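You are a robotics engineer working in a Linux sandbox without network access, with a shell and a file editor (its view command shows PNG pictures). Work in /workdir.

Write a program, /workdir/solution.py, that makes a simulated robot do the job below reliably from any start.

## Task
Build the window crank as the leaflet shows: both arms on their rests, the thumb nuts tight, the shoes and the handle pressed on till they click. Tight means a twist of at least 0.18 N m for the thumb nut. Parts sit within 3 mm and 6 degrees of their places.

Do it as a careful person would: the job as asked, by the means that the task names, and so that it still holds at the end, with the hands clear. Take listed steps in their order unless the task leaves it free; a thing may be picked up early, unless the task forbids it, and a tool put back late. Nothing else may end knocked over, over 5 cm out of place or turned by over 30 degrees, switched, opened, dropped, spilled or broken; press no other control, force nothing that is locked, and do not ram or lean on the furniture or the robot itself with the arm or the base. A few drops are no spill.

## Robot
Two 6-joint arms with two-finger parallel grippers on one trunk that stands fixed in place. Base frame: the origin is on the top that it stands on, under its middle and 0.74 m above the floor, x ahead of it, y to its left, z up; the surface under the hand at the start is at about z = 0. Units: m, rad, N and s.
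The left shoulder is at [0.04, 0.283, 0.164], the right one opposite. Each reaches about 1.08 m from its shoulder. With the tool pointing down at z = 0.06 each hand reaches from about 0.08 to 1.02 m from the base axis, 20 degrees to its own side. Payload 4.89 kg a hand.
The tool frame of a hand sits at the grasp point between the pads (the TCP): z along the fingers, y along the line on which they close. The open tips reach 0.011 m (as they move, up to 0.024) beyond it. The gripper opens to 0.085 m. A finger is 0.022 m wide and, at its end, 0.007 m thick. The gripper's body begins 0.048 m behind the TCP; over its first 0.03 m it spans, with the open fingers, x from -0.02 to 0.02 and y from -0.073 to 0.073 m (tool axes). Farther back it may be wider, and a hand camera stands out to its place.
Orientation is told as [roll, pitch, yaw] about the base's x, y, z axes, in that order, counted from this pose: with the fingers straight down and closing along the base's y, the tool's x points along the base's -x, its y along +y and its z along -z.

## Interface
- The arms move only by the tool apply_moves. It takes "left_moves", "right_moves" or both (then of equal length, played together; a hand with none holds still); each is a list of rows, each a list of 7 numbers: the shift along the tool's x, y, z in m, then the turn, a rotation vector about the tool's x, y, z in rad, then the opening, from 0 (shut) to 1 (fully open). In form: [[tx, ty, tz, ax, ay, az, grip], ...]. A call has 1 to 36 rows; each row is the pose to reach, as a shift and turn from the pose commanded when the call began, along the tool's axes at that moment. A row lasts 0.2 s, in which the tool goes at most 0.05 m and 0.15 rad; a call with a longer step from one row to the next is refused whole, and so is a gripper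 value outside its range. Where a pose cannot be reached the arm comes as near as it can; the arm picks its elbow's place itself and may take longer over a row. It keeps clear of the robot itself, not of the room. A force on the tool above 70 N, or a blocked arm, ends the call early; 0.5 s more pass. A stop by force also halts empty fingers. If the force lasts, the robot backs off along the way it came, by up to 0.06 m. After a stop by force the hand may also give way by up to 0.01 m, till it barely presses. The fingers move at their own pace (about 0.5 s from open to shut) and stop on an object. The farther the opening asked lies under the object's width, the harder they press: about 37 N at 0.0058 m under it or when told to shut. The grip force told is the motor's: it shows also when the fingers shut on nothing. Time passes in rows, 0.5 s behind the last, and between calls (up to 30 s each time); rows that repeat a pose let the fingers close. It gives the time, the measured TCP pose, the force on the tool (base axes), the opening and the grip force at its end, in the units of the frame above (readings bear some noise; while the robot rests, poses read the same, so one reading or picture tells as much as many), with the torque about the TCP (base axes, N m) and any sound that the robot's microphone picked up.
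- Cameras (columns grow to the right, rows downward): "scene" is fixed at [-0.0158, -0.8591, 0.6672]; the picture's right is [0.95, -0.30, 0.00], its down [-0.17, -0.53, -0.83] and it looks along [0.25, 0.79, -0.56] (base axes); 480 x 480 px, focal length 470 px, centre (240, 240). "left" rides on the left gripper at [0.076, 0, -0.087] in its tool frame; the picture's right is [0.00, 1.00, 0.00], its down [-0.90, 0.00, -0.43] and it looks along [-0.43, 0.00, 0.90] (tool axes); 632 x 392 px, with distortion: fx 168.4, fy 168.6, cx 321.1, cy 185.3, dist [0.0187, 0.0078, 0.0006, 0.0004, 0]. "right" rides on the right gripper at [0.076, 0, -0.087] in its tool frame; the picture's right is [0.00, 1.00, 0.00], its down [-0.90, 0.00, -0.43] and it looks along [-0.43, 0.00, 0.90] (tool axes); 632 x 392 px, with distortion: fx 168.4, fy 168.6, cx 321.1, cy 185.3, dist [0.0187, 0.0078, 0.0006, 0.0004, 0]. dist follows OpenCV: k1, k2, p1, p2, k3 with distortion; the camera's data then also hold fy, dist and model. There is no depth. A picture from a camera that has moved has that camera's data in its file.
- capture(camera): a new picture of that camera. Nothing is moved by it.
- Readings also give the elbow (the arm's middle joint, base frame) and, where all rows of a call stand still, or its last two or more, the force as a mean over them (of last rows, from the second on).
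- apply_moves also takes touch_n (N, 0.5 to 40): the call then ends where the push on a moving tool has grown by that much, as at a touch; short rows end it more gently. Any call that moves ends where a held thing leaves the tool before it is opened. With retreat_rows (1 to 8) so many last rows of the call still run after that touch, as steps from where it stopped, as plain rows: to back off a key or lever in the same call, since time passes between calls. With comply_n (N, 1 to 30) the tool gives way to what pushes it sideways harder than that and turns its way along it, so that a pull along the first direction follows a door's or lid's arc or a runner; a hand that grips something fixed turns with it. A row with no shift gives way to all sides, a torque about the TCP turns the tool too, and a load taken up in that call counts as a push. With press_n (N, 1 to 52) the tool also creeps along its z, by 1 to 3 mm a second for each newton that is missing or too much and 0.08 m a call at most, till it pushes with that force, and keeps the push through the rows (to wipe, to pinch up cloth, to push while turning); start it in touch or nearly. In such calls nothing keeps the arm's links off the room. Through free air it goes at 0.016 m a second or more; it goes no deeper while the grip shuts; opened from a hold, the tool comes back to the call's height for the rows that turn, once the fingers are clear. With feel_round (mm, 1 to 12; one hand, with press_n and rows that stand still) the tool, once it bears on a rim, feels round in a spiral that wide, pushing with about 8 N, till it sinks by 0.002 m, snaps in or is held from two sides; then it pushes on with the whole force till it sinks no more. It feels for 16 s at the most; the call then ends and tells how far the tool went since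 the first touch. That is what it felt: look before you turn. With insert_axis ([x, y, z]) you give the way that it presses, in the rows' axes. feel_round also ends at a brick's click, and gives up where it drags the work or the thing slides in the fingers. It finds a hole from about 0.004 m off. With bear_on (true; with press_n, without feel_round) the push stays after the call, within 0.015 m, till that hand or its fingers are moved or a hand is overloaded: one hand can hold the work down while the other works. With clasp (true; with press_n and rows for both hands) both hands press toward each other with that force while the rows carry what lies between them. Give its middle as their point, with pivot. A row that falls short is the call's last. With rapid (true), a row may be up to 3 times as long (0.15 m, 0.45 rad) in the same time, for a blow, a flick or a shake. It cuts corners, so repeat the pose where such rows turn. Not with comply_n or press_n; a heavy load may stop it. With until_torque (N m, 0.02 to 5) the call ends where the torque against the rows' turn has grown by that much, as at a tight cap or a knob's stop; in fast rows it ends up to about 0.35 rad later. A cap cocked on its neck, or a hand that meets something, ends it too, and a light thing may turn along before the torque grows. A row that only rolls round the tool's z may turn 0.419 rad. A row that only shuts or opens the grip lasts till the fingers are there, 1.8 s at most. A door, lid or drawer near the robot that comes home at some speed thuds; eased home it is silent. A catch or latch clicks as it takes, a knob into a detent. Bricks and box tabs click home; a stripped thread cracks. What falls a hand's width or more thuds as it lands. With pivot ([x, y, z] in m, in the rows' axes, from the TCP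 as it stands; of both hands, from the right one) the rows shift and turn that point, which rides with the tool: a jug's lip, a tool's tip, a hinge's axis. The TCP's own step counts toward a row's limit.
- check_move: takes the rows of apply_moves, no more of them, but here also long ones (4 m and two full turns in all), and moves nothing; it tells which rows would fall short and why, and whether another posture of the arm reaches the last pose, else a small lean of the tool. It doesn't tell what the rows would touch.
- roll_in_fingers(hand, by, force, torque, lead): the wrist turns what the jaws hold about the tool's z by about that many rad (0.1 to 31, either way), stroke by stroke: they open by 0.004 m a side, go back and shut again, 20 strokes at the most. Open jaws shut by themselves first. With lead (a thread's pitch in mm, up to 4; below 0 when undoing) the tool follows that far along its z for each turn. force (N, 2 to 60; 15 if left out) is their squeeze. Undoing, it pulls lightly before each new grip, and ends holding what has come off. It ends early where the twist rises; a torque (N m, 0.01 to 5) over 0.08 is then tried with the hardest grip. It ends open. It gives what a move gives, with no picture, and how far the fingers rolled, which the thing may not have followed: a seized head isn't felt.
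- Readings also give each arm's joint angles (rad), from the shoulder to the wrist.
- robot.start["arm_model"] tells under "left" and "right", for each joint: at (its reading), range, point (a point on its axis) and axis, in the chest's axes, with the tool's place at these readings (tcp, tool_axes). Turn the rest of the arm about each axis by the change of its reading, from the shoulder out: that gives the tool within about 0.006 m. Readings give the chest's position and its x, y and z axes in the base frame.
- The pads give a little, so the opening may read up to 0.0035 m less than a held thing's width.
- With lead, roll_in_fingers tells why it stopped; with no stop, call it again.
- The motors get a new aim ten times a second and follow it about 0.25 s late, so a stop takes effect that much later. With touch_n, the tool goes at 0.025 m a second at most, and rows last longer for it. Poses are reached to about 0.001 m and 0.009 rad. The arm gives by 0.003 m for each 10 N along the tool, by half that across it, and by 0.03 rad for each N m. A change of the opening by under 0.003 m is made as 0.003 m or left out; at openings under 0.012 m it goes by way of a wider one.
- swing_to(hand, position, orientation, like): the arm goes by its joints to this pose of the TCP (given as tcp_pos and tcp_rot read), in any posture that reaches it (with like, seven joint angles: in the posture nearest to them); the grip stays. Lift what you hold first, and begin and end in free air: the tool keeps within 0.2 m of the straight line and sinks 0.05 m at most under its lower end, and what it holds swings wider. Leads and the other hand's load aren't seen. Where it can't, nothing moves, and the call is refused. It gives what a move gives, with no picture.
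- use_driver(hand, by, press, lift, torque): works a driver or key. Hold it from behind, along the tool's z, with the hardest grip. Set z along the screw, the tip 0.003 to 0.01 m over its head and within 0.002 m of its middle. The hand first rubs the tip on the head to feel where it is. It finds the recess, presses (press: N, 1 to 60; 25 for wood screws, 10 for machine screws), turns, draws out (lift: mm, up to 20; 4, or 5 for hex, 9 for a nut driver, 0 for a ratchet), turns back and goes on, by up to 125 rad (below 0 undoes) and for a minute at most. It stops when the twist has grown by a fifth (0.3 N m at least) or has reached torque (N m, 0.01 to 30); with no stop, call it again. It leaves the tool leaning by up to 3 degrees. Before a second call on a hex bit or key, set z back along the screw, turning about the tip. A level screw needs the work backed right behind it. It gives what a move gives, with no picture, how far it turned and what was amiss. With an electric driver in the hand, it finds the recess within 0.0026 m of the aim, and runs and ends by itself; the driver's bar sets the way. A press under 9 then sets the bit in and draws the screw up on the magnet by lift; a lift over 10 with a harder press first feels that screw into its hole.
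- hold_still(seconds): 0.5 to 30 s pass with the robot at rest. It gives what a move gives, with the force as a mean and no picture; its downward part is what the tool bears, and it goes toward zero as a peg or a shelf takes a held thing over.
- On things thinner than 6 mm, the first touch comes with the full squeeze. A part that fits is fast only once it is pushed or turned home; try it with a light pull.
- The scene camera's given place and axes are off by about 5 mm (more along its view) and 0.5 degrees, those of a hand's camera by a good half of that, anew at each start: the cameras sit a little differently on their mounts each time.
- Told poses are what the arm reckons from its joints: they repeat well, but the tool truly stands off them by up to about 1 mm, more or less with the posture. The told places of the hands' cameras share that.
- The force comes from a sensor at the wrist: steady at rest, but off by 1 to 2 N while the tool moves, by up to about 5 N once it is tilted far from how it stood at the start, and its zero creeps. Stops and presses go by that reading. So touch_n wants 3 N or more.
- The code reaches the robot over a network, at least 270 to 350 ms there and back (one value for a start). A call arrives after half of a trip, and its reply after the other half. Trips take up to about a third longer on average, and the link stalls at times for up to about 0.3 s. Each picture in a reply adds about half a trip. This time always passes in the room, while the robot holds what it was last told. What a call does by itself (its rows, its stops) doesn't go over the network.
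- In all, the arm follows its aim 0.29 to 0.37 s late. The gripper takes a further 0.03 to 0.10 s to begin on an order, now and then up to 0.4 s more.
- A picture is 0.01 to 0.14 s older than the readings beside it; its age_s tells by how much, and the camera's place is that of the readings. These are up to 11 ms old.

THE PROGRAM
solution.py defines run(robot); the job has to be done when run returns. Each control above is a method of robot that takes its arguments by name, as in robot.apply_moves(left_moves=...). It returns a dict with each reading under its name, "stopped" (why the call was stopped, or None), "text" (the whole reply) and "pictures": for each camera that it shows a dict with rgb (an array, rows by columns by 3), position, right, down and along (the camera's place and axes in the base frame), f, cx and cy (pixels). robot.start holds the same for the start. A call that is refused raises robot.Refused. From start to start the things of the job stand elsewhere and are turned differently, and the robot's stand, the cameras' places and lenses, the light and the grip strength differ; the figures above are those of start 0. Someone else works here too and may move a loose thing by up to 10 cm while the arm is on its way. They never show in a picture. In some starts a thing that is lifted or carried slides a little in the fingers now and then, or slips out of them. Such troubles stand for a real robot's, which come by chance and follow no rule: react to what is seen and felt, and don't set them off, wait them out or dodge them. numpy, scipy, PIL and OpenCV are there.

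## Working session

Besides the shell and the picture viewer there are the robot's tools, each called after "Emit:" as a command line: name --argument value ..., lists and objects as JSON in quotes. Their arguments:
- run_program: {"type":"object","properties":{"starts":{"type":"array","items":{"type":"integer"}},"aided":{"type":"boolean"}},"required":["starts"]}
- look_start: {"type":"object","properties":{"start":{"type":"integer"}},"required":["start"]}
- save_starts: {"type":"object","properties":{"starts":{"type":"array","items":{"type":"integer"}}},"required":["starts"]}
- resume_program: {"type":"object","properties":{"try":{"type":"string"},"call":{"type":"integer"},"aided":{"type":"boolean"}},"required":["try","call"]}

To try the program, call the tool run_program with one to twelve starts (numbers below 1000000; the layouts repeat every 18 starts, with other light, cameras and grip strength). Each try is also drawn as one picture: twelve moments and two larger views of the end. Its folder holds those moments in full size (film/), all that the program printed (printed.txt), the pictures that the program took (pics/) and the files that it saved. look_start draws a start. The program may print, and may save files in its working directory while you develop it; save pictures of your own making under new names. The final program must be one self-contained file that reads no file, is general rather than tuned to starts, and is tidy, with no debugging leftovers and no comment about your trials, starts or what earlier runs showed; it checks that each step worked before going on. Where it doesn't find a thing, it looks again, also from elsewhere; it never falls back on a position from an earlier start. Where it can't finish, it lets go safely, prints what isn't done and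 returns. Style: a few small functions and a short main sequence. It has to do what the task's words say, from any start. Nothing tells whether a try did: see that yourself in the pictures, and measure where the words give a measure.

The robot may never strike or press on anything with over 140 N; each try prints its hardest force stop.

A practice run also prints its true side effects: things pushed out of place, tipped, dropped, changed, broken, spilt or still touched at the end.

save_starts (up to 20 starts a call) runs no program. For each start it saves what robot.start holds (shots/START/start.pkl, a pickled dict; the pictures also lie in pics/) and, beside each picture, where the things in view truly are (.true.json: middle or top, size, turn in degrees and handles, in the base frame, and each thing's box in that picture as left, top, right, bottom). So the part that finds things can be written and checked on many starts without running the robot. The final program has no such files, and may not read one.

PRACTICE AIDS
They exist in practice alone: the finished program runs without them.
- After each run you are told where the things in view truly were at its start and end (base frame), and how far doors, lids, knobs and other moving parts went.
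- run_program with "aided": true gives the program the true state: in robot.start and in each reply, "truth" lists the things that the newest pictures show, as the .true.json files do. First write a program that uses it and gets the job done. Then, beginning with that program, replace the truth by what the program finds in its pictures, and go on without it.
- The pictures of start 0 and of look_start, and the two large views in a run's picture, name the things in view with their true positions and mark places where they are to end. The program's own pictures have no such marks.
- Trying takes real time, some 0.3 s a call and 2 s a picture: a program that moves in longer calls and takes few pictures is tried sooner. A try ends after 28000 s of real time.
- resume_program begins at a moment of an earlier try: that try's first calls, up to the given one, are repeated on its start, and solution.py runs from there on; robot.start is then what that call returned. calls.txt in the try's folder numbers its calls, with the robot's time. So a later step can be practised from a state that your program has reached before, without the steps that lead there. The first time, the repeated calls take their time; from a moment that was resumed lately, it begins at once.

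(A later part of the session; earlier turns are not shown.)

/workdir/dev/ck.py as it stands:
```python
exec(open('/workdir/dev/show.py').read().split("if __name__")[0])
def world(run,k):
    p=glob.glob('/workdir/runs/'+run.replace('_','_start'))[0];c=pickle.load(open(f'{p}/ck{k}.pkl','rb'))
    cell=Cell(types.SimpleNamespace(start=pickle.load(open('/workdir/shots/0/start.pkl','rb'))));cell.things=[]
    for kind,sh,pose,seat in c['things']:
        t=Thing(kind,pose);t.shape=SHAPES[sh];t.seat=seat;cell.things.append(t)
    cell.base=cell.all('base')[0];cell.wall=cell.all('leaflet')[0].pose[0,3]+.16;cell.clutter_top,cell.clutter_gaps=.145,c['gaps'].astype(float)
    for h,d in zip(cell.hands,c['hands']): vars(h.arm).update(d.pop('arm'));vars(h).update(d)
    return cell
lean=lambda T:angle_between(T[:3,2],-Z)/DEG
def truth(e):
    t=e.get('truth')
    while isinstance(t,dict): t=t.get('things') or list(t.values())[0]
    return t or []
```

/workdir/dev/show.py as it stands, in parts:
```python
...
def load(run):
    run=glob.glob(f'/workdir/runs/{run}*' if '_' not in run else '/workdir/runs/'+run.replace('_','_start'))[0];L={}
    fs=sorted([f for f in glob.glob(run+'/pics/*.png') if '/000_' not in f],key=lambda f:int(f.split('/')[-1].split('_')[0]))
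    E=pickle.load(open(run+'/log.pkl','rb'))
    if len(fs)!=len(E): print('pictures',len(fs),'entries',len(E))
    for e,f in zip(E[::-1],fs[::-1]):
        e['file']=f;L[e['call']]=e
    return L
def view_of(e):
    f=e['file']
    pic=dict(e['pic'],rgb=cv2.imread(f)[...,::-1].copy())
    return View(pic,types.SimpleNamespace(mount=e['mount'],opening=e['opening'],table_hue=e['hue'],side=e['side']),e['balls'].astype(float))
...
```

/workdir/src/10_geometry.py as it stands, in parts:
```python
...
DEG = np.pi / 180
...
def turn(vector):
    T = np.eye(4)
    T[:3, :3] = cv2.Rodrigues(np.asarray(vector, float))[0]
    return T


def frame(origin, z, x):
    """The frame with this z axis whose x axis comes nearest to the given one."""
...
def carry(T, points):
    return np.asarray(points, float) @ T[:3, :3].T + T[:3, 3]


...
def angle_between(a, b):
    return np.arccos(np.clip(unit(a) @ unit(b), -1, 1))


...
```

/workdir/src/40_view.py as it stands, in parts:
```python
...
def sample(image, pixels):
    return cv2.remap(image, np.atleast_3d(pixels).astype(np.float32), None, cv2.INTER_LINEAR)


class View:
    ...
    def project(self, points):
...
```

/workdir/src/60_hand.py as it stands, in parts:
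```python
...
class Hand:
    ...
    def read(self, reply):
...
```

Emit:
run_program --starts '[160,161,162,163,164,165,166,167,168]' --aided true

```text
start 160: the program ran to its end; ended at 1775 s after 700 calls; force stops 0; side effects: none; picture: runs/050_start160/film.png
truly, at the start (base frame, m): crank operator base middle [0.364, -0.02, 0.056], turned -93.0 degrees; bushing middle [0.204, 0.164, 0.006], turned -114.0 degrees; gear arm middle [0.373, 0.32, 0.028], turned 180.0 degrees; bushing middle [0.178, 0.361, 0.011], turned 88.0 degrees; gear arm middle [0.373, 0.23, 0.028], turned 180.0 degrees; worm shaft middle [0.386, -0.274, 0.025], turned -87.0 degrees; gear cover middle [0.199, -0.438, 0.013], turned 8.0 degrees; slide shoe middle [0.223, 0.218, 0.016], turned -150.0 degrees; thumb nut middle [0.41, -0.308, 0.018], turned -79.0 degrees; slide shoe middle [0.176, 0.236, 0.007], turned 146.0 degrees; thumb nut middle [0.276, -0.293, 0.018], turned -122.0 degrees; crank handle middle [0.203, -0.335, 0.019], turned -17.0 degrees; leaflet middle [0.594, -0.015, 0.133], turned -90.0 degrees; worm parts board middle [0.314, -0.329, 0.013], turned -87.0 degrees; gear parts board middle [0.33, 0.275, 0.011], turned -90.0 degrees
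truly, at the end (base frame, m): crank operator base middle [0.364, -0.019, 0.056], turned -92.0 degrees; gear arm middle [0.361, -0.107, 0.085], turned -93.0 degrees; gear arm middle [0.368, 0.068, 0.085], turned 87.0 degrees; worm shaft middle [0.35, -0.018, 0.08], turned -73.0 degrees; gear cover middle [0.364, -0.019, 0.092], turned 88.0 degrees; slide shoe middle [0.371, 0.137, 0.089], turned -154.0 degrees; thumb nut middle [0.363, -0.05, 0.109], turned -120.0 degrees; slide shoe middle [0.358, -0.175, 0.089], turned 38.0 degrees; thumb nut middle [0.365, 0.013, 0.109], turned -119.0 degrees; crank handle middle [0.29, -0.015, 0.053], turned -92.0 degrees; leaflet middle [0.594, -0.015, 0.133], turned -90.0 degrees; gear parts board middle [0.33, 0.275, 0.011], turned -90.0 degrees; worm parts board middle [0.314, -0.329, 0.013], turned -87.0 degrees
Trouble: the bushing slipped out of the fingers
judge arm0 arm2 wor1 cov0 sho2 nut0 sho1 nut1 han2
cpu 196 calls 700

start 161: the program ran to its end; ended at 1485 s after 582 calls; force stops 0; side effects: none; picture: runs/050_start161/film.png
truly, at the start (base frame, m): crank operator base middle [0.336, 0.015, 0.056], turned -115.0 degrees; bushing middle [0.25, 0.263, 0.015], turned 1.0 degrees; gear arm middle [0.338, 0.4, 0.028], turned -169.0 degrees; bushing middle [0.17, 0.307, 0.015], turned -154.0 degrees; gear arm middle [0.356, 0.312, 0.028], turned -169.0 degrees; worm shaft middle [0.389, -0.234, 0.025], turned -91.0 degrees; gear cover middle [0.468, -0.332, 0.015], turned -4.0 degrees; slide shoe middle [0.244, 0.344, 0.016], turned -147.0 degrees; thumb nut middle [0.46, -0.392, 0.009], turned -176.0 degrees; slide shoe middle [0.213, 0.225, 0.007], turned -167.0 degrees; thumb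 nut middle [0.332, -0.363, 0.018], turned 175.0 degrees; crank handle middle [0.202, -0.282, 0.019], turned -21.0 degrees; leaflet middle [0.581, -0.05, 0.133], turned -89.0 degrees; gear parts board middle [0.304, 0.348, 0.011], turned -79.0 degrees; worm parts board middle [0.313, -0.283, 0.013], turned -91.0 degrees
truly, at the end (base frame, m): crank operator base middle [0.336, 0.014, 0.056], turned -115.0 degrees; gear arm middle [0.299, -0.066, 0.085], turned -115.0 degrees; gear arm middle [0.374, 0.094, 0.085], turned 65.0 degrees; worm shaft middle [0.323, 0.02, 0.08], turned -101.0 degrees; gear cover middle [0.336, 0.014, 0.092], turned 65.0 degrees; slide shoe middle [0.27, -0.128, 0.089], turned 175.0 degrees; thumb nut middle [0.322, -0.015, 0.109], turned -136.0 degrees; slide shoe middle [0.402, 0.156, 0.089], turned 63.0 degrees; thumb nut middle [0.349, 0.042, 0.109], turned -158.0 degrees; crank handle middle [0.269, 0.046, 0.053], turned -115.0 degrees; leaflet middle [0.581, -0.05, 0.133], turned -89.0 degrees; worm parts board middle [0.313, -0.283, 0.013], turned -91.0 degrees; gear parts board middle [0.304, 0.348, 0.011], turned -79.0 degrees
Trouble: the arm does not go down to its seat
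judge arm0 arm1 wor1 cov0 sho0 nut1 sho0 nut1 han1
cpu 145 calls 582

start 162: the program ran to its end; ended at 1666 s after 632 calls; force stops 0; side effects: none; picture: runs/050_start162/film.png
truly, at the start (base frame, m): crank operator base middle [0.333, -0.048, 0.056], turned -90.0 degrees; bushing middle [0.28, 0.162, 0.011], turned 177.0 degrees; gear arm middle [0.308, 0.315, 0.028], turned 177.0 degrees; bushing middle [0.318, 0.367, 0.011], turned -97.0 degrees; gear arm middle [0.303, 0.225, 0.028], turned 177.0 degrees; worm shaft middle [0.355, -0.285, 0.025], turned -90.0 degrees; gear cover middle [0.366, -0.437, 0.015], turned 161.0 degrees; slide shoe middle [0.129, 0.294, 0.016], turned 75.0 degrees; thumb nut middle [0.265, -0.44, 0.009], turned 176.0 degrees; slide shoe middle [0.12, 0.19, 0.016], turned 132.0 degrees; thumb nut middle [0.442, -0.338, 0.009], turned -85.0 degrees; crank handle middle [0.169, -0.335, 0.019], turned -21.0 degrees; leaflet middle [0.535, 0.031, 0.133], turned -89.0 degrees; gear parts board middle [0.262, 0.272, 0.011], turned -93.0 degrees; worm parts board middle [0.28, -0.335, 0.013], turned -90.0 degrees
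truly, at the end (base frame, m): crank operator base middle [0.332, -0.048, 0.056], turned -90.0 degrees; gear arm middle [0.332, -0.136, 0.085], turned -90.0 degrees; gear arm middle [0.333, 0.04, 0.085], turned 90.0 degrees; worm shaft middle [0.318, -0.048, 0.08], turned -84.0 degrees; gear cover middle [0.333, -0.048, 0.092], turned -90.0 degrees; slide shoe middle [0.332, -0.205, 0.089], turned 5.0 degrees; thumb nut middle [0.332, -0.079, 0.109], turned -158.0 degrees; slide shoe middle [0.333, 0.109, 0.089], turned 114.0 degrees; thumb nut middle [0.332, -0.016, 0.109], turned -45.0 degrees; crank handle middle [0.258, -0.047, 0.053], turned -90.0 degrees; leaflet middle [0.535, 0.031, 0.133], turned -89.0 degrees; worm parts board middle [0.28, -0.335, 0.013], turned -90.0 degrees; gear parts board middle [0.262, 0.272, 0.011], turned -93.0 degrees
judge arm0 arm1 wor1 cov1 sho0 nut1 sho1 nut0 han1
cpu 171 calls 632

start 163: the program ran to its end; ended at 1530 s after 570 calls; force stops 0; side effects: none; picture: runs/050_start163/film.png
truly, at the start (base frame, m): crank operator base middle [0.321, 0.015, 0.056], turned -91.0 degrees; gear arm middle [0.356, 0.378, 0.028], turned 176.0 degrees; bushing middle [0.361, 0.429, 0.011], turned 128.0 degrees; gear arm middle [0.35, 0.288, 0.028], turned 176.0 degrees; worm shaft middle [0.405, -0.235, 0.025], turned -90.0 degrees; gear cover middle [0.305, -0.285, 0.018], turned -90.0 degrees; slide shoe middle [0.236, 0.425, 0.016], turned -146.0 degrees; thumb nut middle [0.473, -0.334, 0.018], turned 75.0 degrees; slide shoe middle [0.468, 0.326, 0.007], turned -141.0 degrees; thumb nut middle [0.176, -0.353, 0.01], turned -3.0 degrees; crank handle middle [0.219, -0.286, 0.019], turned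 -20.0 degrees; leaflet middle [0.59, 0.02, 0.133], turned -90.0 degrees; gear parts board middle [0.31, 0.336, 0.011], turned -94.0 degrees; faucet body middle [0.4, 0.69, 0.071], turned -90.0 degrees; worm parts board middle [0.33, -0.285, 0.013], turned -90.0 degrees
truly, at the end (base frame, m): crank operator base middle [0.321, 0.014, 0.056], turned -91.0 degrees; gear arm middle [0.319, -0.074, 0.085], turned -91.0 degrees; gear arm middle [0.322, 0.101, 0.085], turned 89.0 degrees; worm shaft middle [0.307, 0.014, 0.08], turned -89.0 degrees; gear cover middle [0.321, 0.014, 0.092], turned -91.0 degrees; slide shoe middle [0.319, -0.142, 0.089], turned 108.0 degrees; thumb nut middle [0.322, 0.045, 0.109], turned 96.0 degrees; slide shoe middle [0.324, 0.17, 0.089], turned -145.0 degrees; thumb nut middle [0.321, -0.018, 0.109], turned 179.0 degrees; crank handle middle [0.247, 0.017, 0.053], turned -91.0 degrees; leaflet middle [0.59, 0.02, 0.133], turned -90.0 degrees; worm parts board middle [0.33, -0.285, 0.013], turned -90.0 degrees; gear parts board middle [0.31, 0.336, 0.011], turned -94.0 degrees
Trouble: the fingers did not close on the shoe
judge arm1 arm2 wor1 cov0 sho1 nut1 sho1 nut1 han2
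cpu 144 calls 570

start 164: the program ran to its end; ended at 1506 s after 559 calls; force stops 0; side effects: none; picture: runs/050_start164/film.png
truly, at the start (base frame, m): crank operator base middle [0.36, -0.048, 0.056], turned -89.0 degrees; bushing middle [0.265, 0.358, 0.015], turned 108.0 degrees; gear arm middle [0.373, 0.32, 0.028], turned 180.0 degrees; gear arm middle [0.373, 0.23, 0.028], turned 180.0 degrees; worm shaft middle [0.405, -0.285, 0.025], turned -90.0 degrees; gear cover middle [0.343, -0.44, 0.014], turned 11.0 degrees; slide shoe middle [0.23, 0.306, 0.016], turned -2.0 degrees; thumb nut middle [0.462, -0.232, 0.009], turned -142.0 degrees; slide shoe middle [0.215, 0.193, 0.016], turned 22.0 degrees; thumb nut middle [0.4, -0.345, 0.018], turned 29.0 degrees; crank handle middle [0.219, -0.336, 0.019], turned -21.0 degrees; leaflet middle [0.59, -0.03, 0.133], turned -90.0 degrees; gear parts board middle [0.33, 0.275, 0.011], turned -90.0 degrees; worm parts board middle [0.33, -0.335, 0.013], turned -90.0 degrees; faucet body middle [0.4, 0.64, 0.071], turned -90.0 degrees
truly, at the end (base frame, m): crank operator base middle [0.36, -0.049, 0.056], turned -89.0 degrees; gear arm middle [0.363, -0.137, 0.085], turned -88.0 degrees; gear arm middle [0.358, 0.039, 0.085], turned 91.0 degrees; worm shaft middle [0.346, -0.049, 0.08], turned 87.0 degrees; gear cover middle [0.361, -0.048, 0.092], turned 92.0 degrees; slide shoe middle [0.365, -0.205, 0.089], turned -31.0 degrees; thumb nut middle [0.359, -0.017, 0.109], turned 127.0 degrees; slide shoe middle [0.357, 0.107, 0.089], turned 23.0 degrees; thumb nut middle [0.361, -0.08, 0.109], turned 56.0 degrees; crank handle middle [0.286, -0.051, 0.053], turned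 -89.0 degrees; leaflet middle [0.59, -0.03, 0.133], turned -90.0 degrees; worm parts board middle [0.33, -0.335, 0.013], turned -90.0 degrees; gear parts board middle [0.33, 0.275, 0.011], turned -90.0 degrees
judge arm2 arm1 wor1 cov1 sho2 nut1 sho1 nut1 han1
cpu 152 calls 559

start 165: the program ran to its end; ended at 1731 s after 615 calls; force stops 0; side effects: none; picture: runs/050_start165/film.png
truly, at the start (base frame, m): crank operator base middle [0.315, 0.111, 0.056], turned -122.0 degrees; bushing middle [0.324, 0.529, 0.006], turned 74.0 degrees; gear arm middle [0.366, 0.461, 0.028], turned 179.0 degrees; bushing middle [0.259, 0.418, 0.015], turned -108.0 degrees; gear arm middle [0.365, 0.371, 0.028], turned 179.0 degrees; worm shaft middle [0.405, -0.135, 0.025], turned -90.0 degrees; gear cover middle [0.305, -0.185, 0.018], turned -90.0 degrees; slide shoe middle [0.203, 0.528, 0.007], turned -123.0 degrees; thumb nut middle [0.272, -0.269, 0.018], turned 2.0 degrees; slide shoe middle [0.159, 0.332, 0.009], turned 88.0 degrees; thumb nut middle [0.424, -0.273, 0.018], turned -157.0 degrees; crank handle middle [0.219, -0.186, 0.019], turned -21.0 degrees; leaflet middle [0.593, 0.119, 0.133], turned -89.0 degrees; faucet body middle [0.4, 0.79, 0.071], turned -90.0 degrees; worm parts board middle [0.33, -0.185, 0.013], turned -90.0 degrees
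truly, at the end (base frame, m): crank operator base middle [0.315, 0.108, 0.056], turned -122.0 degrees; gear arm middle [0.269, 0.033, 0.085], turned -121.0 degrees; gear arm middle [0.361, 0.183, 0.085], turned 58.0 degrees; worm shaft middle [0.303, 0.115, 0.08], turned -109.0 degrees; gear cover middle [0.315, 0.107, 0.092], turned 58.0 degrees; slide shoe middle [0.233, -0.025, 0.089], turned -122.0 degrees; thumb nut middle [0.332, 0.135, 0.109], turned 8.0 degrees; slide shoe middle [0.397, 0.241, 0.089], turned -22.0 degrees; thumb nut middle [0.299, 0.081, 0.109], turned -5.0 degrees; crank handle middle [0.252, 0.147, 0.053], turned -122.0 degrees; leaflet middle [0.593, 0.119, 0.133], turned -89.0 degrees; gear parts board middle [0.322, 0.416, 0.011], turned -91.0 degrees; worm parts board middle [0.33, -0.185, 0.013], turned -90.0 degrees
judge arm1 arm1 wor1 cov1 sho1 nut0 sho1 nut1 han1
cpu 159 calls 615

start 166: the program ran to its end; ended at 1472 s after 531 calls; force stops 0; side effects: none; picture: runs/050_start166/film.png
truly, at the start (base frame, m): crank operator base middle [0.316, 0.018, 0.056], turned -107.0 degrees; bushing middle [0.407, 0.43, 0.006], turned 13.0 degrees; gear arm middle [0.373, 0.37, 0.028], turned 180.0 degrees; bushing middle [0.489, 0.353, 0.006], turned 92.0 degrees; gear arm middle [0.373, 0.28, 0.028], turned 180.0 degrees; worm shaft middle [0.405, -0.235, 0.025], turned -90.0 degrees; gear cover middle [0.305, -0.285, 0.018], turned -90.0 degrees; slide shoe middle [0.492, 0.293, 0.007], turned -118.0 degrees; thumb nut middle [0.398, -0.274, 0.018], turned 146.0 degrees; slide shoe middle [0.221, 0.357, 0.016], turned 63.0 degrees; crank handle middle [0.219, -0.286, 0.019], turned -20.0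 degrees; leaflet middle [0.594, 0.012, 0.133], turned -91.0 degrees; gear parts board middle [0.33, 0.325, 0.011], turned -90.0 degrees; worm parts board middle [0.33, -0.285, 0.013], turned -90.0 degrees
truly, at the end (base frame, m): crank operator base middle [0.316, 0.017, 0.056], turned -107.0 degrees; gear arm middle [0.29, -0.068, 0.085], turned -107.0 degrees; gear arm middle [0.343, 0.1, 0.085], turned 72.0 degrees; worm shaft middle [0.302, 0.021, 0.08], turned -34.0 degrees; gear cover middle [0.317, 0.017, 0.092], turned -107.0 degrees; slide shoe middle [0.364, 0.165, 0.089], turned -140.0 degrees; thumb nut middle [0.325, 0.047, 0.109], turned -164.0 degrees; slide shoe middle [0.27, -0.133, 0.089], turned 17.0 degrees; thumb nut middle [0.306, -0.013, 0.109], turned -43.0 degrees; crank handle middle [0.245, 0.039, 0.053], turned -107.0 degrees; leaflet middle [0.594, 0.012, 0.133], turned -91.0 degrees; gear parts board middle [0.33, 0.325, 0.011], turned -90.0 degrees; worm parts board middle [0.33, -0.286, 0.013], turned -90.0 degrees
judge arm0 arm2 wor1 cov1 sho3 nut0 sho0 nut1 han1
cpu 137 calls 531

start 167: the program ran to its end; ended at 1499 s after 569 calls; force stops 0; side effects: none; picture: runs/050_start167/film.png
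truly, at the start (base frame, m): crank operator base middle [0.331, 0.011, 0.056], turned 77.0 degrees; bushing middle [0.365, 0.228, 0.011], turned 123.0 degrees; gear arm middle [0.373, 0.37, 0.028], turned -180.0 degrees; bushing middle [0.192, 0.355, 0.015], turned 36.0 degrees; gear arm middle [0.373, 0.28, 0.028], turned -180.0 degrees; worm shaft middle [0.405, -0.235, 0.025], turned -90.0 degrees; gear cover middle [0.325, -0.342, 0.018], turned -110.0 degrees; slide shoe middle [0.211, 0.242, 0.016], turned -86.0 degrees; thumb nut middle [0.484, -0.365, 0.012], turned -178.0 degrees; slide shoe middle [0.202, 0.411, 0.016], turned 78.0 degrees; thumb nut middle [0.409, -0.281, 0.018], turned -147.0 degrees; leaflet middle [0.59, 0.02, 0.133], turned -90.0 degrees; faucet body middle [0.4, 0.69, 0.071], turned -90.0 degrees; gear parts board middle [0.33, 0.325, 0.011], turned -90.0 degrees
truly, at the end (base frame, m): crank operator base middle [0.328, 0.012, 0.056], turned 76.0 degrees; gear arm middle [0.349, 0.097, 0.085], turned 77.0 degrees; gear arm middle [0.308, -0.074, 0.085], turned -104.0 degrees; worm shaft middle [0.342, 0.008, 0.08], turned -117.0 degrees; gear cover middle [0.329, 0.011, 0.092], turned -103.0 degrees; slide shoe middle [0.292, -0.14, 0.089], turned -139.0 degrees; thumb nut middle [0.336, 0.042, 0.109], turned 111.0 degrees; slide shoe middle [0.365, 0.164, 0.089], turned -69.0 degrees; thumb nut middle [0.321, -0.019, 0.109], turned -156.0 degrees; crank handle middle [0.401, -0.006, 0.053], turned 76.0 degrees; leaflet middle [0.59, 0.02, 0.133], turned -90.0 degrees; worm parts board middle [0.33, -0.285, 0.013], turned -90.0 degrees; gear parts board middle [0.33, 0.325, 0.011], turned -90.0 degrees
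judge arm1 arm1 wor1 cov1 sho2 nut1 sho1 nut1 han0
cpu 154 calls 569

start 168: the program ran to its end; ended at 2358 s after 930 calls; force stops 0; side effects: none; picture: runs/050_start168/film.png
truly, at the start (base frame, m): crank operator base middle [0.347, 0.023, 0.056], turned -91.0 degrees; bushing middle [0.308, 0.43, 0.006], turned -48.0 degrees; gear arm middle [0.373, 0.37, 0.028], turned -180.0 degrees; gear arm middle [0.373, 0.28, 0.028], turned -180.0 degrees; worm shaft middle [0.405, -0.235, 0.025], turned -90.0 degrees; gear cover middle [0.298, -0.229, 0.018], turned 89.0 degrees; slide shoe middle [0.368, 0.222, 0.009], turned 175.0 degrees; thumb nut middle [0.425, -0.295, 0.018], turned -119.0 degrees; slide shoe middle [0.197, 0.414, 0.016], turned -118.0 degrees; thumb nut middle [0.29, -0.384, 0.01], turned -176.0 degrees; crank handle middle [0.219, -0.285, 0.019], turned -19.0 degrees; leaflet middle [0.595, 0.039, 0.133], turned -90.0 degrees; faucet body middle [0.4, 0.69, 0.071], turned -90.0 degrees; gear parts board middle [0.33, 0.325, 0.011], turned -90.0 degrees
truly, at the end (base frame, m): crank operator base middle [0.347, 0.022, 0.056], turned -91.0 degrees; gear arm middle [0.346, -0.066, 0.085], turned -91.0 degrees; gear arm middle [0.349, 0.11, 0.085], turned 89.0 degrees; worm shaft middle [0.333, 0.022, 0.08], turned -91.0 degrees; gear cover middle [0.347, 0.022, 0.092], turned -90.0 degrees; slide shoe middle [0.349, 0.178, 0.089], turned 11.0 degrees; thumb nut middle [0.347, 0.053, 0.109], turned -126.0 degrees; slide shoe middle [0.345, -0.135, 0.089], turned 86.0 degrees; thumb nut middle [0.347, -0.01, 0.109], turned 74.0 degrees; crank handle middle [0.273, 0.022, 0.053], turned -91.0 degrees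; leaflet middle [0.595, 0.039, 0.133], turned -90.0 degrees; gear parts board middle [0.33, 0.325, 0.011], turned -90.0 degrees; worm parts board middle [0.33, -0.286, 0.013], turned -90.0 degrees
Trouble: the cover slipped out of the fingers
Trouble: the cover slipped out of the fingers
Trouble: the nut slipped out of the fingers
Trouble: the nut slipped out of the fingers
Trouble: the shoe slipped out of the fingers
judge arm1 arm1 wor1 cov0 sho1 nut1 sho1 nut1 han2
cpu 349 calls 930
```

```bash
cd /workdir && sed -n 216,246p runs/049_start156/trace.txt | cut -c1-150; echo; grep -B13 -A16 "does not go down" runs/050_start161/trace.txt | cut -c1-180; echo;  grep -B6 -A4 "did not close" runs/050_start163/trace.txt | cut -c1-180
```

```text
   hunt shoe 2.62
   hunt shoe 2.37
 #623 HUNT shoe True b[ 118.4 -104.9    8.3] 20s ERR[0.5 0.6 0.4] t0/2
 #629 inspect shoe True [310.6 -89.5   7.6] tilt0 2s ERR[0.6 0.5 0.3] t0/0
  plan shoe 0s left cost0.3 lean0/0 goal[ 414.9 -126.2   89. ] tilt0
  #635 refit shoe d[-1.2  0.2  0.3] r[ 0. -0.  0.] s0.61 ERR[-0.5  0.7  0.7] t0/0
  #639 refit shoe held d[-0.2 -0.8 -0. ] r[-0.1  0.   0. ] s0.38 ERR[ 0.7 -0.9 -0.7] t1/0
  #640 picked o18.0
  #643 refit base d[2.6 0.2 0.1] r[-0.  -0.   0.1] s0.51 ERR[ 0.6  0.4 -0.6] t0/0
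  #643 HOLD shoe x-0 d[0.4 0.5 0.3] r[-0.   1.6  0. ] ev-4>19 ERR[ 1.  -0.8  0.3] t1/1 0s
  #643 refit arm held d[-0.1 -0.3 -0.2] r[-0.   0.   3.6] s0.67 ERR[-2.8 -0.  -0.6] t0/0
   entered 2.2
  #649 refit base d[-0.   0.1  0.2] r[-0. -0. -0.] s0.52 ERR[ 0.5  0.5 -0.5] t0/0
   sits shoe [ 0.1 -0.2  2.3] [ 0.3 -0.4  0. ] 0.65
== step 14 at call 649
shoe clicked
  #653 refit base d[0.7 0.7 0.2] r[-0.  -0.  -0.2] s0.55 ERR[ 1.2  1.2 -0.5] t0/0
  #653 refit arm held d[ 0.  -0.8 -0.2] r[-0.   0.   0.2] s0.43 ERR[-2.5 -0.3 -0.8] t0/0
   pin [156.2   6.3  91. ]
  #669 refit base d[-0.4 -0.3  0.1] r[-0.   0.   0.1] s0.60 ERR[ 0.8  0.9 -0.6] t0/0
  #669 refit arm held d[-0.   0.1 -0.1] r[-0.   0.  -2.5] s0.59 ERR[-3.1  0.2 -0.9] t0/0
   pin [156.3   1.   90.9]
  #674 apply l {'touch_n': 5} p[ 419.5 -125.7  120.8] f[0.5 0.3 1.5] o0.0 stopped in row 5 (left hand): touch
   0.1:3:0.0   0.3:7:0.0   0.5:12:0.0  #678 apply l {} p[ 419.7 -125.8  119.1] f[-2.   3.8 20.4] o0.0 heard: snap
   1.7:20:0.0
  #684 refit base d[-0.1  0.2  0.1] r[0. 0. 0.] s0.63 ERR[ 0.7  1.1 -0.6] t0/0
  #684 refit arm held d[-0.1  0.1 -0.1] r[-0.   0.  -0.1] s0.50 ERR[-3.4  0.2 -0.9] t0/0
   pin [156.2   1.   90.8]
== step 15 at call 684
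handle
 #692 inspect handle True [ 241.8 -258.7   18.5] tilt0 4s ERR[-0.5  1.  -0.5] t90/0

== step 4 at call 157
arm
 #164 inspect arm True [411.3 323.   21. ] tilt0 4s ERR[ 0.9 -0.   0. ] t0/0
  plan arm 0s right cost0.1 lean0/0 goal[350.6  43.3  77.7] tilt0
  #168 refit arm d[-0.2  0.1 -0.3] r[ 0.  -0.1  0. ] s0.80 ERR[ 0.6  0.  -0.4] t0/0
  #173 refit arm held d[-0.3  0.2 -0. ] r[0.  0.2 0.3] s0.72 ERR[ 0.3 -0.   0.5] t0/0
  #174 picked o17.6
  #177 refit base d[ 0.1 -0.6  0.2] r[-0.  0.  0.] s0.59 ERR[ 0.1 -0.2  0.2] t0/0
  #177 HOLD arm x54 d[3.  0.3 4. ] r[ 0.1  0.3 -0.2] ev-9>27 ERR[-1.1 -0.5  3.5] t1/1 1s
   entered 28.8
  #181 apply r {'touch_n': 8} p[372.5  92.6 118.6] f[ 2.2  2.8 -2.3] o17.6 stopped in row 9 (right hand): touch
   short 16.5
  #182 HOLD arm x54 d[-0.1 -0.4 -2.9] r[-0.2 -1.  -0.2] ev2>25 ERR[-0.5 -0.5  0.8] t1/1 1s
Trouble: the arm does not go down to its seat
  #184 HOLD arm x55 d[1.6 0.1 0.8] r[-0.1  3.9  0.2] ev19>36 ERR[ 0.7 -0.3  2.4] t2/3 1s
 #199 inspect arm True [411.2 323.   21. ] tilt0 4s ERR[0.8 0.  0. ] t0/0
  plan arm 0s right cost-0.0 lean0/0 goal[351.   42.9  77.4] tilt0
  #203 refit arm d[-0.4  0.3 -0.2] r[ 0.  -0.1  0.1] s0.78 ERR[ 0.4  0.3 -0.3] t0/0
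  #207 refit arm held d[-0.3  0.4 -0. ] r[0.  0.2 0. ] s0.71 ERR[0.1 0.2 0.5] t0/0
  #208 picked o17.6
  #211 refit base d[-0.2 -0.2  0.2] r[-0.  0.  0.] s0.64 ERR[ 0.1 -0.2  0. ] t0/0
  #211 HOLD arm x52 d[1.3 0.1 1.8] r[ 0.1  3.3 -0.1] ev8>30 ERR[ 1.5 -0.2  1.6] t0/3 1s
   entered 27.4
   short -0.2
  #221 refit base d[0.  0.  0.1] r[ 0.  0. -0.] s0.60 ERR[ 0.2 -0.2 -0. ] t0/0
   sits arm [-0.5 -0.1 -1.6] [-0.2 -0.3  0.3] 0.57
== step 5 at call 221
arm
 #227 inspect arm True [394.8 411.3  21. ] tilt0 4s ERR[2.4 0.3 0. ] t0/0
  plan arm 0s left cost-0.0 lean0/0 goal[324.1 -14.4  77.4] tilt0

== step 11 at call 392
shoe on
 #399 inspect shoe True [467.2 326.6   7.5] tilt0 2s ERR[-0.8  0.6  0.3] t0/0
  plan shoe 0s left cost0.5 lean0/0 goal[323.7 169.8  88.6] tilt0
  #406 refit shoe d[-1.  -1.1  0.2] r[ 0. -0.  0.] s0.51 ERR[-1.7 -0.5  0.5] t0/0
  #408 apply l {'touch_n': 5} p[465.7 325.3  32.6] f[ 0.  -0.5  1.4] o27.1 stopped in row 7 (left hand): touch
Trouble: the fingers did not close on the shoe
 #422 inspect shoe True [467.1 325.3   7. ] tilt0 2s ERR[-0.9 -0.7 -0.2] t0/0
  plan shoe 0s left cost0.7 lean0/0 goal[323.6 170.2  88.2] tilt0
  #426 refit shoe d[-0.4 -0.1  0.4] r[-0. -0.  0.] s0.49 ERR[-1.3 -0.8  0.1] t0/0
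  #430 refit shoe held d[ 0.1 -1.4 -0. ] r[-0.  -0.1 -0. ] s0.28 ERR[ 0.4 -1.3 -0.1] t0/0
```

```bash
cd /workdir && grep -B4 "slipped" runs/050_start168/trace.txt | cut -c1-170
```

```text
  #238 refit cover d[-0.3  0.  -0.8] r[ 0.  -0.   0.7] s0.76 ERR[-0.4 -0.8 -0.8] t0/0
  #242 refit cover held d[0.3 0.4 0. ] r[-0.1 -0.1 -0.3] s0.76 ERR[ 1.1 -0.3  0.8] t0/0
  #243 picked o57.9
  #245 apply r {} p[352.  -71.8 172.6] f[-0.7  0.8  0.7] o0.0 stopped in row 9 (right hand): the held thing left the tool
Trouble: the cover slipped out of the fingers
--
  plan cover 0s left cost15.7 lean60/60 goal[193.9  88.6  57.2] tilt60
  #306 refit cover d[-0.4  0.3  0.1] r[ 0.   0.  -0.6] s0.77 ERR[-0.2  0.3  1.2] t180/180
  #310 refit cover held d[ 0.3 -0.5  0. ] r[0.  0.1 0. ] s0.94 ERR[ 1.5 -0.5 -0.3] t180/180
  #311 apply l {} p[174.9 -44.   48.7] f[0.1 3.  2.1] o0.0 stopped in row 3 (left hand): the held thing left the tool
Trouble: the cover slipped out of the fingers
--
  plan nut 0s right cost0.3 lean0/0 goal[347.   53.6 111.3] tilt0
  #406 refit nut d[-0.1 -0.1 -0. ] r[ 0.  0. -0.] s0.70 ERR[-0.3 -1.2 -0.7] t0/0
  #410 refit nut held d[-0.4 -0.3  0. ] r[0.1 0.1 0. ] s0.53 ERR[-0.1 -0.4  0.8] t1/0
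  #411 apply r {} p[ 424.7 -296.2   67.4] f[0.2 0.7 0.2] o0.0 stopped in row 3 (right hand): the held thing left the tool
Trouble: the nut slipped out of the fingers
--
  #482 refit nut d[ 0.8 -0.4 -0.1] r[-0.   0.   0.4] s0.69 ERR[-0.5 -0.8 -1. ] t11/13
  #486 refit nut held d[-0.2 -0.4  0. ] r[ 0.1 -0.2 -0.4] s0.67 ERR[-0.9  0.   1. ] t11/13
  #487 picked o25.2
  #489 apply l {} p[ 369.6 -457.5   56.3] f[ 0.5 -0.9 -0.9] o0.0 stopped in row 10 (left hand): the held thing left the tool
Trouble: the nut slipped out of the fingers
--
  #689 refit shoe d[0.  0.2 0.2] r[ 0.   0.  -0.4] s0.68 ERR[ 0.1  0.1 -0.5] t86/85
  #693 refit shoe held d[ 0.5  0.3 -0. ] r[-0. -0.  1.] s0.33 ERR[0.2 0.2 0.4] t87/85
  #694 picked o18.0
  #696 apply r {} p[215.4 102.2  55.4] f[-0.5  1.3  0.7] o0.0 stopped in row 25 (right hand): the held thing left the tool
Trouble: the shoe slipped out of the fingers
```

```bash
cd /workdir && cat src/10_geometry.py; sed -n 60,114p src/20_shape.py; cat src/45_find.py; ls *.png /tmp/*leaf* dev/*.png 2>/dev/null | head
```

```text
import collections
import contextlib
import functools
import itertools
import re

import cv2
import numpy as np
from scipy.spatial.transform import Rotation

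MM = 0.001
DEG = np.pi / 180
X, Y, Z = np.eye(3)


# ---------------------------------------------------------------- frames (4 x 4 matrices)

def unit(v):
    return np.asarray(v, float) / np.linalg.norm(v)


def shift(x, y=None, z=None):
    T = np.eye(4)
    T[:3, 3] = x if y is None else (x, y, z)
    return T


def turn(vector):
    T = np.eye(4)
    T[:3, :3] = cv2.Rodrigues(np.asarray(vector, float))[0]
    return T


def frame(origin, z, x):
    """The frame with this z axis whose x axis comes nearest to the given one."""
    z = unit(z)
    y = unit(np.cross(z, x))
    T = shift(origin)
    T[:3, :3] = np.array([np.cross(y, z), y, z]).T
    return T


def inv(T):
    return np.linalg.inv(T)


def carry(T, points):
    return np.asarray(points, float) @ T[:3, :3].T + T[:3, 3]


def rotvec(T):
    return Rotation.from_matrix(T[:3, :3]).as_rotvec()


def heading(angle):
    return np.array([np.cos(angle), np.sin(angle), 0.0])


def angle_between(a, b):
    return np.arccos(np.clip(unit(a) @ unit(b), -1, 1))


def square_to(v):
    return unit(np.cross(v, np.eye(3)[np.argmin(np.abs(v))]))


def distance(A, B):
    return np.linalg.norm(A[:3, 3] - B[:3, 3])


def nudged(T, step):
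    """T shifted by step[:3] and turned about its origin by step[3:], both in the outer frame."""
    out = turn(step[3:]) @ T
    out[:3, 3] = T[:3, 3] + step[:3]
    return out


def difference(T, start):
    return np.r_[T[:3, 3] - start[:3, 3], rotvec(T @ inv(start))]



    def stacked(self):
        places, halves, rounds, _ = map(np.array, zip(*self.solids))
        return inv(places), halves[:, None], rounds[:, None]

    def skin(self):
        """Points on the corners and rims of all solids."""
        corners = np.array(list(itertools.product((-1, 0, 1), (-1, 0, 1), (-1, 1))))
        rims = corners / np.maximum(np.linalg.norm(corners[:, :2], axis=1, keepdims=True) * [1, 1, 0], 1)
        return np.concatenate([carry(s.place, (rims if s.round else corners) * s.half) for s in self.solids])

    def size(self):
        return np.linalg.norm(self.skin, axis=1).max()

    def local(self, T, points):
        """The points in the frame of each solid."""
        back = self.stacked[0] @ inv(T)
        return points @ back[:, :3, :3].transpose(0, 2, 1) + back[:, None, :3, 3]

    def edges(self, T, eye):
        """Points and tangents of all edges at pose T, with the rods' outlines as seen from eye."""
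        eye = carry(inv(T), eye)
        points, tangents = [self.points], [self.tangents]
        for spine, axis, radius in self.rods:
            out = eye - spine[0] - (eye - spine[0]) @ axis * axis
            c = min(radius / np.linalg.norm(out), 1.0)
            sideways = np.sqrt(1 - c * c) * np.cross(axis, unit(out))
            points += [spine + radius * (c * unit(out) + side * sideways) for side in (-1, 1)]
            tangents += [np.broadcast_to(axis, spine.shape)] * 2
        return carry(T, np.concatenate(points)), np.concatenate(tangents) @ T[:3, :3].T

    def hides(self, T, points, eye, margin=-0.15 * MM):
        """For each solid at pose T, which of the points it hides from eye."""
        _, halves, rounds = self.stacked
        halves = halves + margin
        start = self.local(T, points)
        way = self.local(T, eye[None]) - start + 1e-12
        a, b = (-halves - start) / way, (halves - start) / way
        enter, leave = np.maximum(np.minimum(a, b).max(2), 0), np.minimum(np.maximum(a, b).min(2), 1)
        start, way = start[..., :2], way[..., :2]
        nearest = np.clip(-(start * way).sum(2) / (way * way).sum(2), enter, leave)
        off_axis = np.linalg.norm(start + nearest[..., None] * way, axis=2)
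        return (enter < leave) & (~rounds | (off_axis < halves[..., 0]))

    def clearance(self, T, points):
        """The distance of each point from the shape at pose T."""
        _, halves, rounds = self.stacked
        x, y, z = np.abs(self.local(T, points)).transpose(2, 0, 1)
        offsets = np.stack([np.where(rounds, np.hypot(x, y), x), np.where(rounds, 0, y), z], -1)
        return np.linalg.norm(np.maximum(offsets - halves, 0), axis=2).min(0)


# ---------------------------------------------------------------- finding things

PITCH = 2 * MM
GROUND = np.stack(np.meshgrid(np.arange(-0.04, 0.66, PITCH), np.arange(-1, 1, PITCH), 0, indexing="ij"), -1)[:, :, 0]
# The height of each kind's origin as it usually lies, and the height of the outline that it shows from above.
HEIGHTS = {"base": (0, 64), "leaflet": (0, 5), "board": (0, 9), "worm": (25, 25), "arm": (21, 25), "cover": (7, 25),
           "handle": (18, 18), "bushing": (12, 13), "shoe": (12, 12), "nut": (15, 15)}
# The heights on which each kind can lie level.
RESTS = collections.defaultdict(lambda: (0, 9), worm=(0, 9, 17.2), arm=(0, 9, 21))
# The ways in which each kind can lie there: either side up, and the handle also propped on its socket or its knob.
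LIES = collections.defaultdict(lambda: [np.eye(4), turn(np.pi * X)], worm=[np.eye(4)], arm=[np.eye(4)], cover=[np.eye(4)])
LIES["handle"] += [turn(17.5 * DEG * Y) @ turn(-90 * DEG * X), turn(-23.5 * DEG * Y) @ turn(90 * DEG * X)]
YAWS = {"base": range(0, 180, 3), "board": range(0, 180, 3), "leaflet": range(-111, -68, 3)}  # the leaflet faces the robot
LEAFLET_FOOT = Shape("grey").box((-210, 210), (0, 24), (0, 1)).made_of("any").box((-215, 215), (24, 50), (0, 1))


@functools.cache
def stencils(kind):
    """Filters, one per material, that answer to the kind's top view, for each way that it may lie;
    also their stride on the ground grid and their radius."""
    shape = LEAFLET_FOOT if kind == "leaflet" else SHAPES[kind]
    middle = (shape.skin.min(0) + shape.skin.max(0)) / 2 * [1, 1, 0]
    stride = 1 if kind in STOCK else 3
    radius = int(np.linalg.norm((shape.skin - middle)[:, :2], axis=1).max() / PITCH / stride) + 7
    steps = np.arange(-radius, radius + 1) * PITCH * stride
    points = np.stack(np.meshgrid(steps, steps, -1, indexing="ij"), -1).reshape(-1, 3)
    found = []
    for lie in np.array(LIES[kind][:4 if kind == "handle" else 1]) @ shift(-middle):
        labels, filters = np.full(len(points), "", object), {}
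        for solid, hidden in zip(shape.solids, shape.hides(lie, points, 1e3 * Z, 0)):
            labels[hidden] = solid.material
        for material in set(labels) - {"", "any"}:
            inside = (labels == material).reshape(len(steps), -1)
            gaps = cv2.distanceTransform((~inside).astype(np.uint8), cv2.DIST_L2, 5)
            around = (gaps > 1.5 / stride) & (gaps < 1.5 + 4 / stride) & (labels != "any").reshape(gaps.shape)
            filters[material] = (inside / inside.sum() - around / around.sum()).astype(np.float32)
        for yaw in YAWS.get(kind, [0] if kind in ROUND else range(0, 360, 6)):
            spin = cv2.getRotationMatrix2D((radius, radius), yaw, 1)
            found.append((turn(yaw * DEG * Z) @ lie, {m: cv2.warpAffine(f, spin, f.shape) / len(filters) for m, f in filters.items()}))
    return found, stride, steps[-1]


def window(centre, radius):
    return tuple(slice(max(0, int((c - radius - low) / PITCH)), max(1, int((c + radius - low) / PITCH)))
                 for c, low in zip(centre[:2], GROUND[0, 0]))


def top_view(view, points, known, margin=3 * MM):
    """The materials that the view shows at a grid of points, and where it shows them rather than the known things."""
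    rays = points.reshape(-1, 3) - view.eye
    seen = view.among(()).sees(view.eye + rays)
    for thing in known:
        seen[seen] = ~view.hidden_by(thing.shape, thing.pose, view.eye - rays[seen] * view.eye[2] / rays[0, 2], margin)
    seen, pixels = seen.reshape(points.shape[:2]), view.project(points)
    return {name: np.where(seen, sample(image, pixels), np.float32(0.3)) for name, image in view.materials.items()}, seen


def sighting(kind, view, known, centre, radius, open_ground):
    """The pose within radius of centre at which the view looks most like the kind, after its score from 0 to 1."""
    origin, face = np.array(HEIGHTS[kind]) * MM
    lies, stride, rim = stencils(kind)
    points, allowed = (grid[window(centre, radius + rim)][::stride, ::stride] for grid in (GROUND, open_ground))
    points = points + face * Z
    if min(points.shape) == 0:
        return 0, None
    maps, _ = top_view(view, points, [thing for thing in known if "board" not in thing.kind])
    allowed = allowed & (np.linalg.norm((points - centre)[..., :2], axis=2) < radius)
    best = 0, None
    for lie, filters in lies:
        scores = allowed * sum(cv2.filter2D(maps[m] - 0.3, -1, f, borderType=cv2.BORDER_CONSTANT) for m, f in filters.items())
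        if scores.max() > best[0]:
            best = scores.max(), shift(points.reshape(-1, 3)[scores.argmax()] + (origin - face) * Z) @ lie
    return best


def meeting_point(views, points):
    """The point nearest to the rays from each view's eye through its point."""
    squares = [np.eye(3) - np.outer(*[unit(point - view.eye)] * 2) for view, point in zip(views, points)]
    return np.linalg.solve(sum(squares) + 1e-3 * np.eye(3), sum(S @ p for S, p in zip(squares, points)) + 1e-3 * points[0])


def refined(shape, poses, views, tilt):
    """The best of the poses after fitting, each free to tilt by about so many degrees."""
    for reaches, kept in (((5,), 30), ((3,), 8), ((3, 2, 1.5, 1.5), 1)):
        poses = [fit(shape, T, views, (4, 4, 4, tilt, tilt, 15), reaches) for T in poses]
        poses = sorted(poses, key=lambda T: -evidence(shape, T, views))[:kept]
    return poses[0]


def resting(kind, poses):
    """The poses, set down on each of the heights on which the kind can lie."""
    return [shift(0, 0, rest * MM - lowest(SHAPES[kind], T)) @ T for T in poses for rest in RESTS[kind]]


def measure(kind, views, sighted):
    """The full pose of a part from close views and the poses at which they sighted it. A part is taken to lie
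    level, on the table or on its board, unless the views speak clearly for a lean."""
    shape, middle = SHAPES[kind], middle_of(kind)
    centre = shift(meeting_point(views, [carry(T, middle) for T in sighted]))
    spins = [0] if kind in ROUND else [np.arctan2(T[1, 0], T[0, 0]) + a for T in sighted for a in (0, np.pi)]
    levels = [[centre @ turn(spin * Z) @ lie @ shift(-middle) for spin in spins] for lie in LIES[kind]]
    levels = resting(kind, [refined(shape, resting(kind, poses), views, 0.01) for poses in levels])
    level = max((fit(shape, T, views, (3, 3, 0.3, 0.01, 0.01, 5)) for T in levels), key=lambda T: evidence(shape, T, views))
    rest = min(resting(kind, [level]), key=lambda T: distance(T, level))
    tilts = (25, 55, 90, 125, 155) if kind in ROUND else (10, 22)
    turns = [turn(tilt * DEG * heading(a)) for tilt in tilts for a in np.arange(0, 360, 30) * DEG]
    lies = [np.eye(4)] if kind in ROUND else [shift(-carry(T, middle)) @ T for T in (level, sighted[0])]
    leaning = refined(shape, resting(kind, [centre @ R @ lie for R in turns for lie in lies]), views, 15)
    gain = (evidence(shape, leaning, views) - evidence(shape, level, views)) / max(len(support(shape, level, views)), 1)
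    if gain > 0.09 and (kind not in ROUND or abs(leaning[2, 2]) < np.cos(7 * DEG)):
        return leaning
    return max(level, rest, key=lambda T: T[2, 3])


def lowest(shape, T):
    return carry(T, shape.skin)[:, 2].min()
```

```bash
cd /workdir && cat > /tmp/lf.py <<'E'
exec(open('/workdir/dev/ck.py').read())
best=[]
for run in ('050_162','050_166','049_157','049_153'):
    L=load(run)
    for c,e in L.items():
        T=[T for k,T in e['things'] if k=='leaflet']
        if not T: continue
        T=T[0]@turn(-27*DEG*X)
        v=view_of(e) if 0 else None
        cam=frame(e['pic']['position'],e['pic']['along'],e['pic']['right'])
        P=carry(T,[0,0,.15]);d=P-cam[:3,3]
        best.append((np.linalg.norm(d)+.3*angle_between(d,cam[:3,2])+.1*angle_between(d,T[:3,1]),run,c,T))
best.sort(key=lambda b:b[0]);ims=[]
for _,run,c,T in best[:2]:
    v=view_of(load(run)[c]);u,w=np.meshgrid(np.linspace(-.21,.21,840),np.linspace(.297,0,594))
    pts=carry(T,np.stack([u,0*u,w],-1));ims.append(sample(v.picture['rgb'],v.project(pts)))
cv2.imwrite('/tmp/a.png',np.hstack(ims)[...,::-1])
E
./py /tmp/lf.py; ls runs/050_start162/pics | head -3
```

```text
000_left.json
000_left.png
000_right.json
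```

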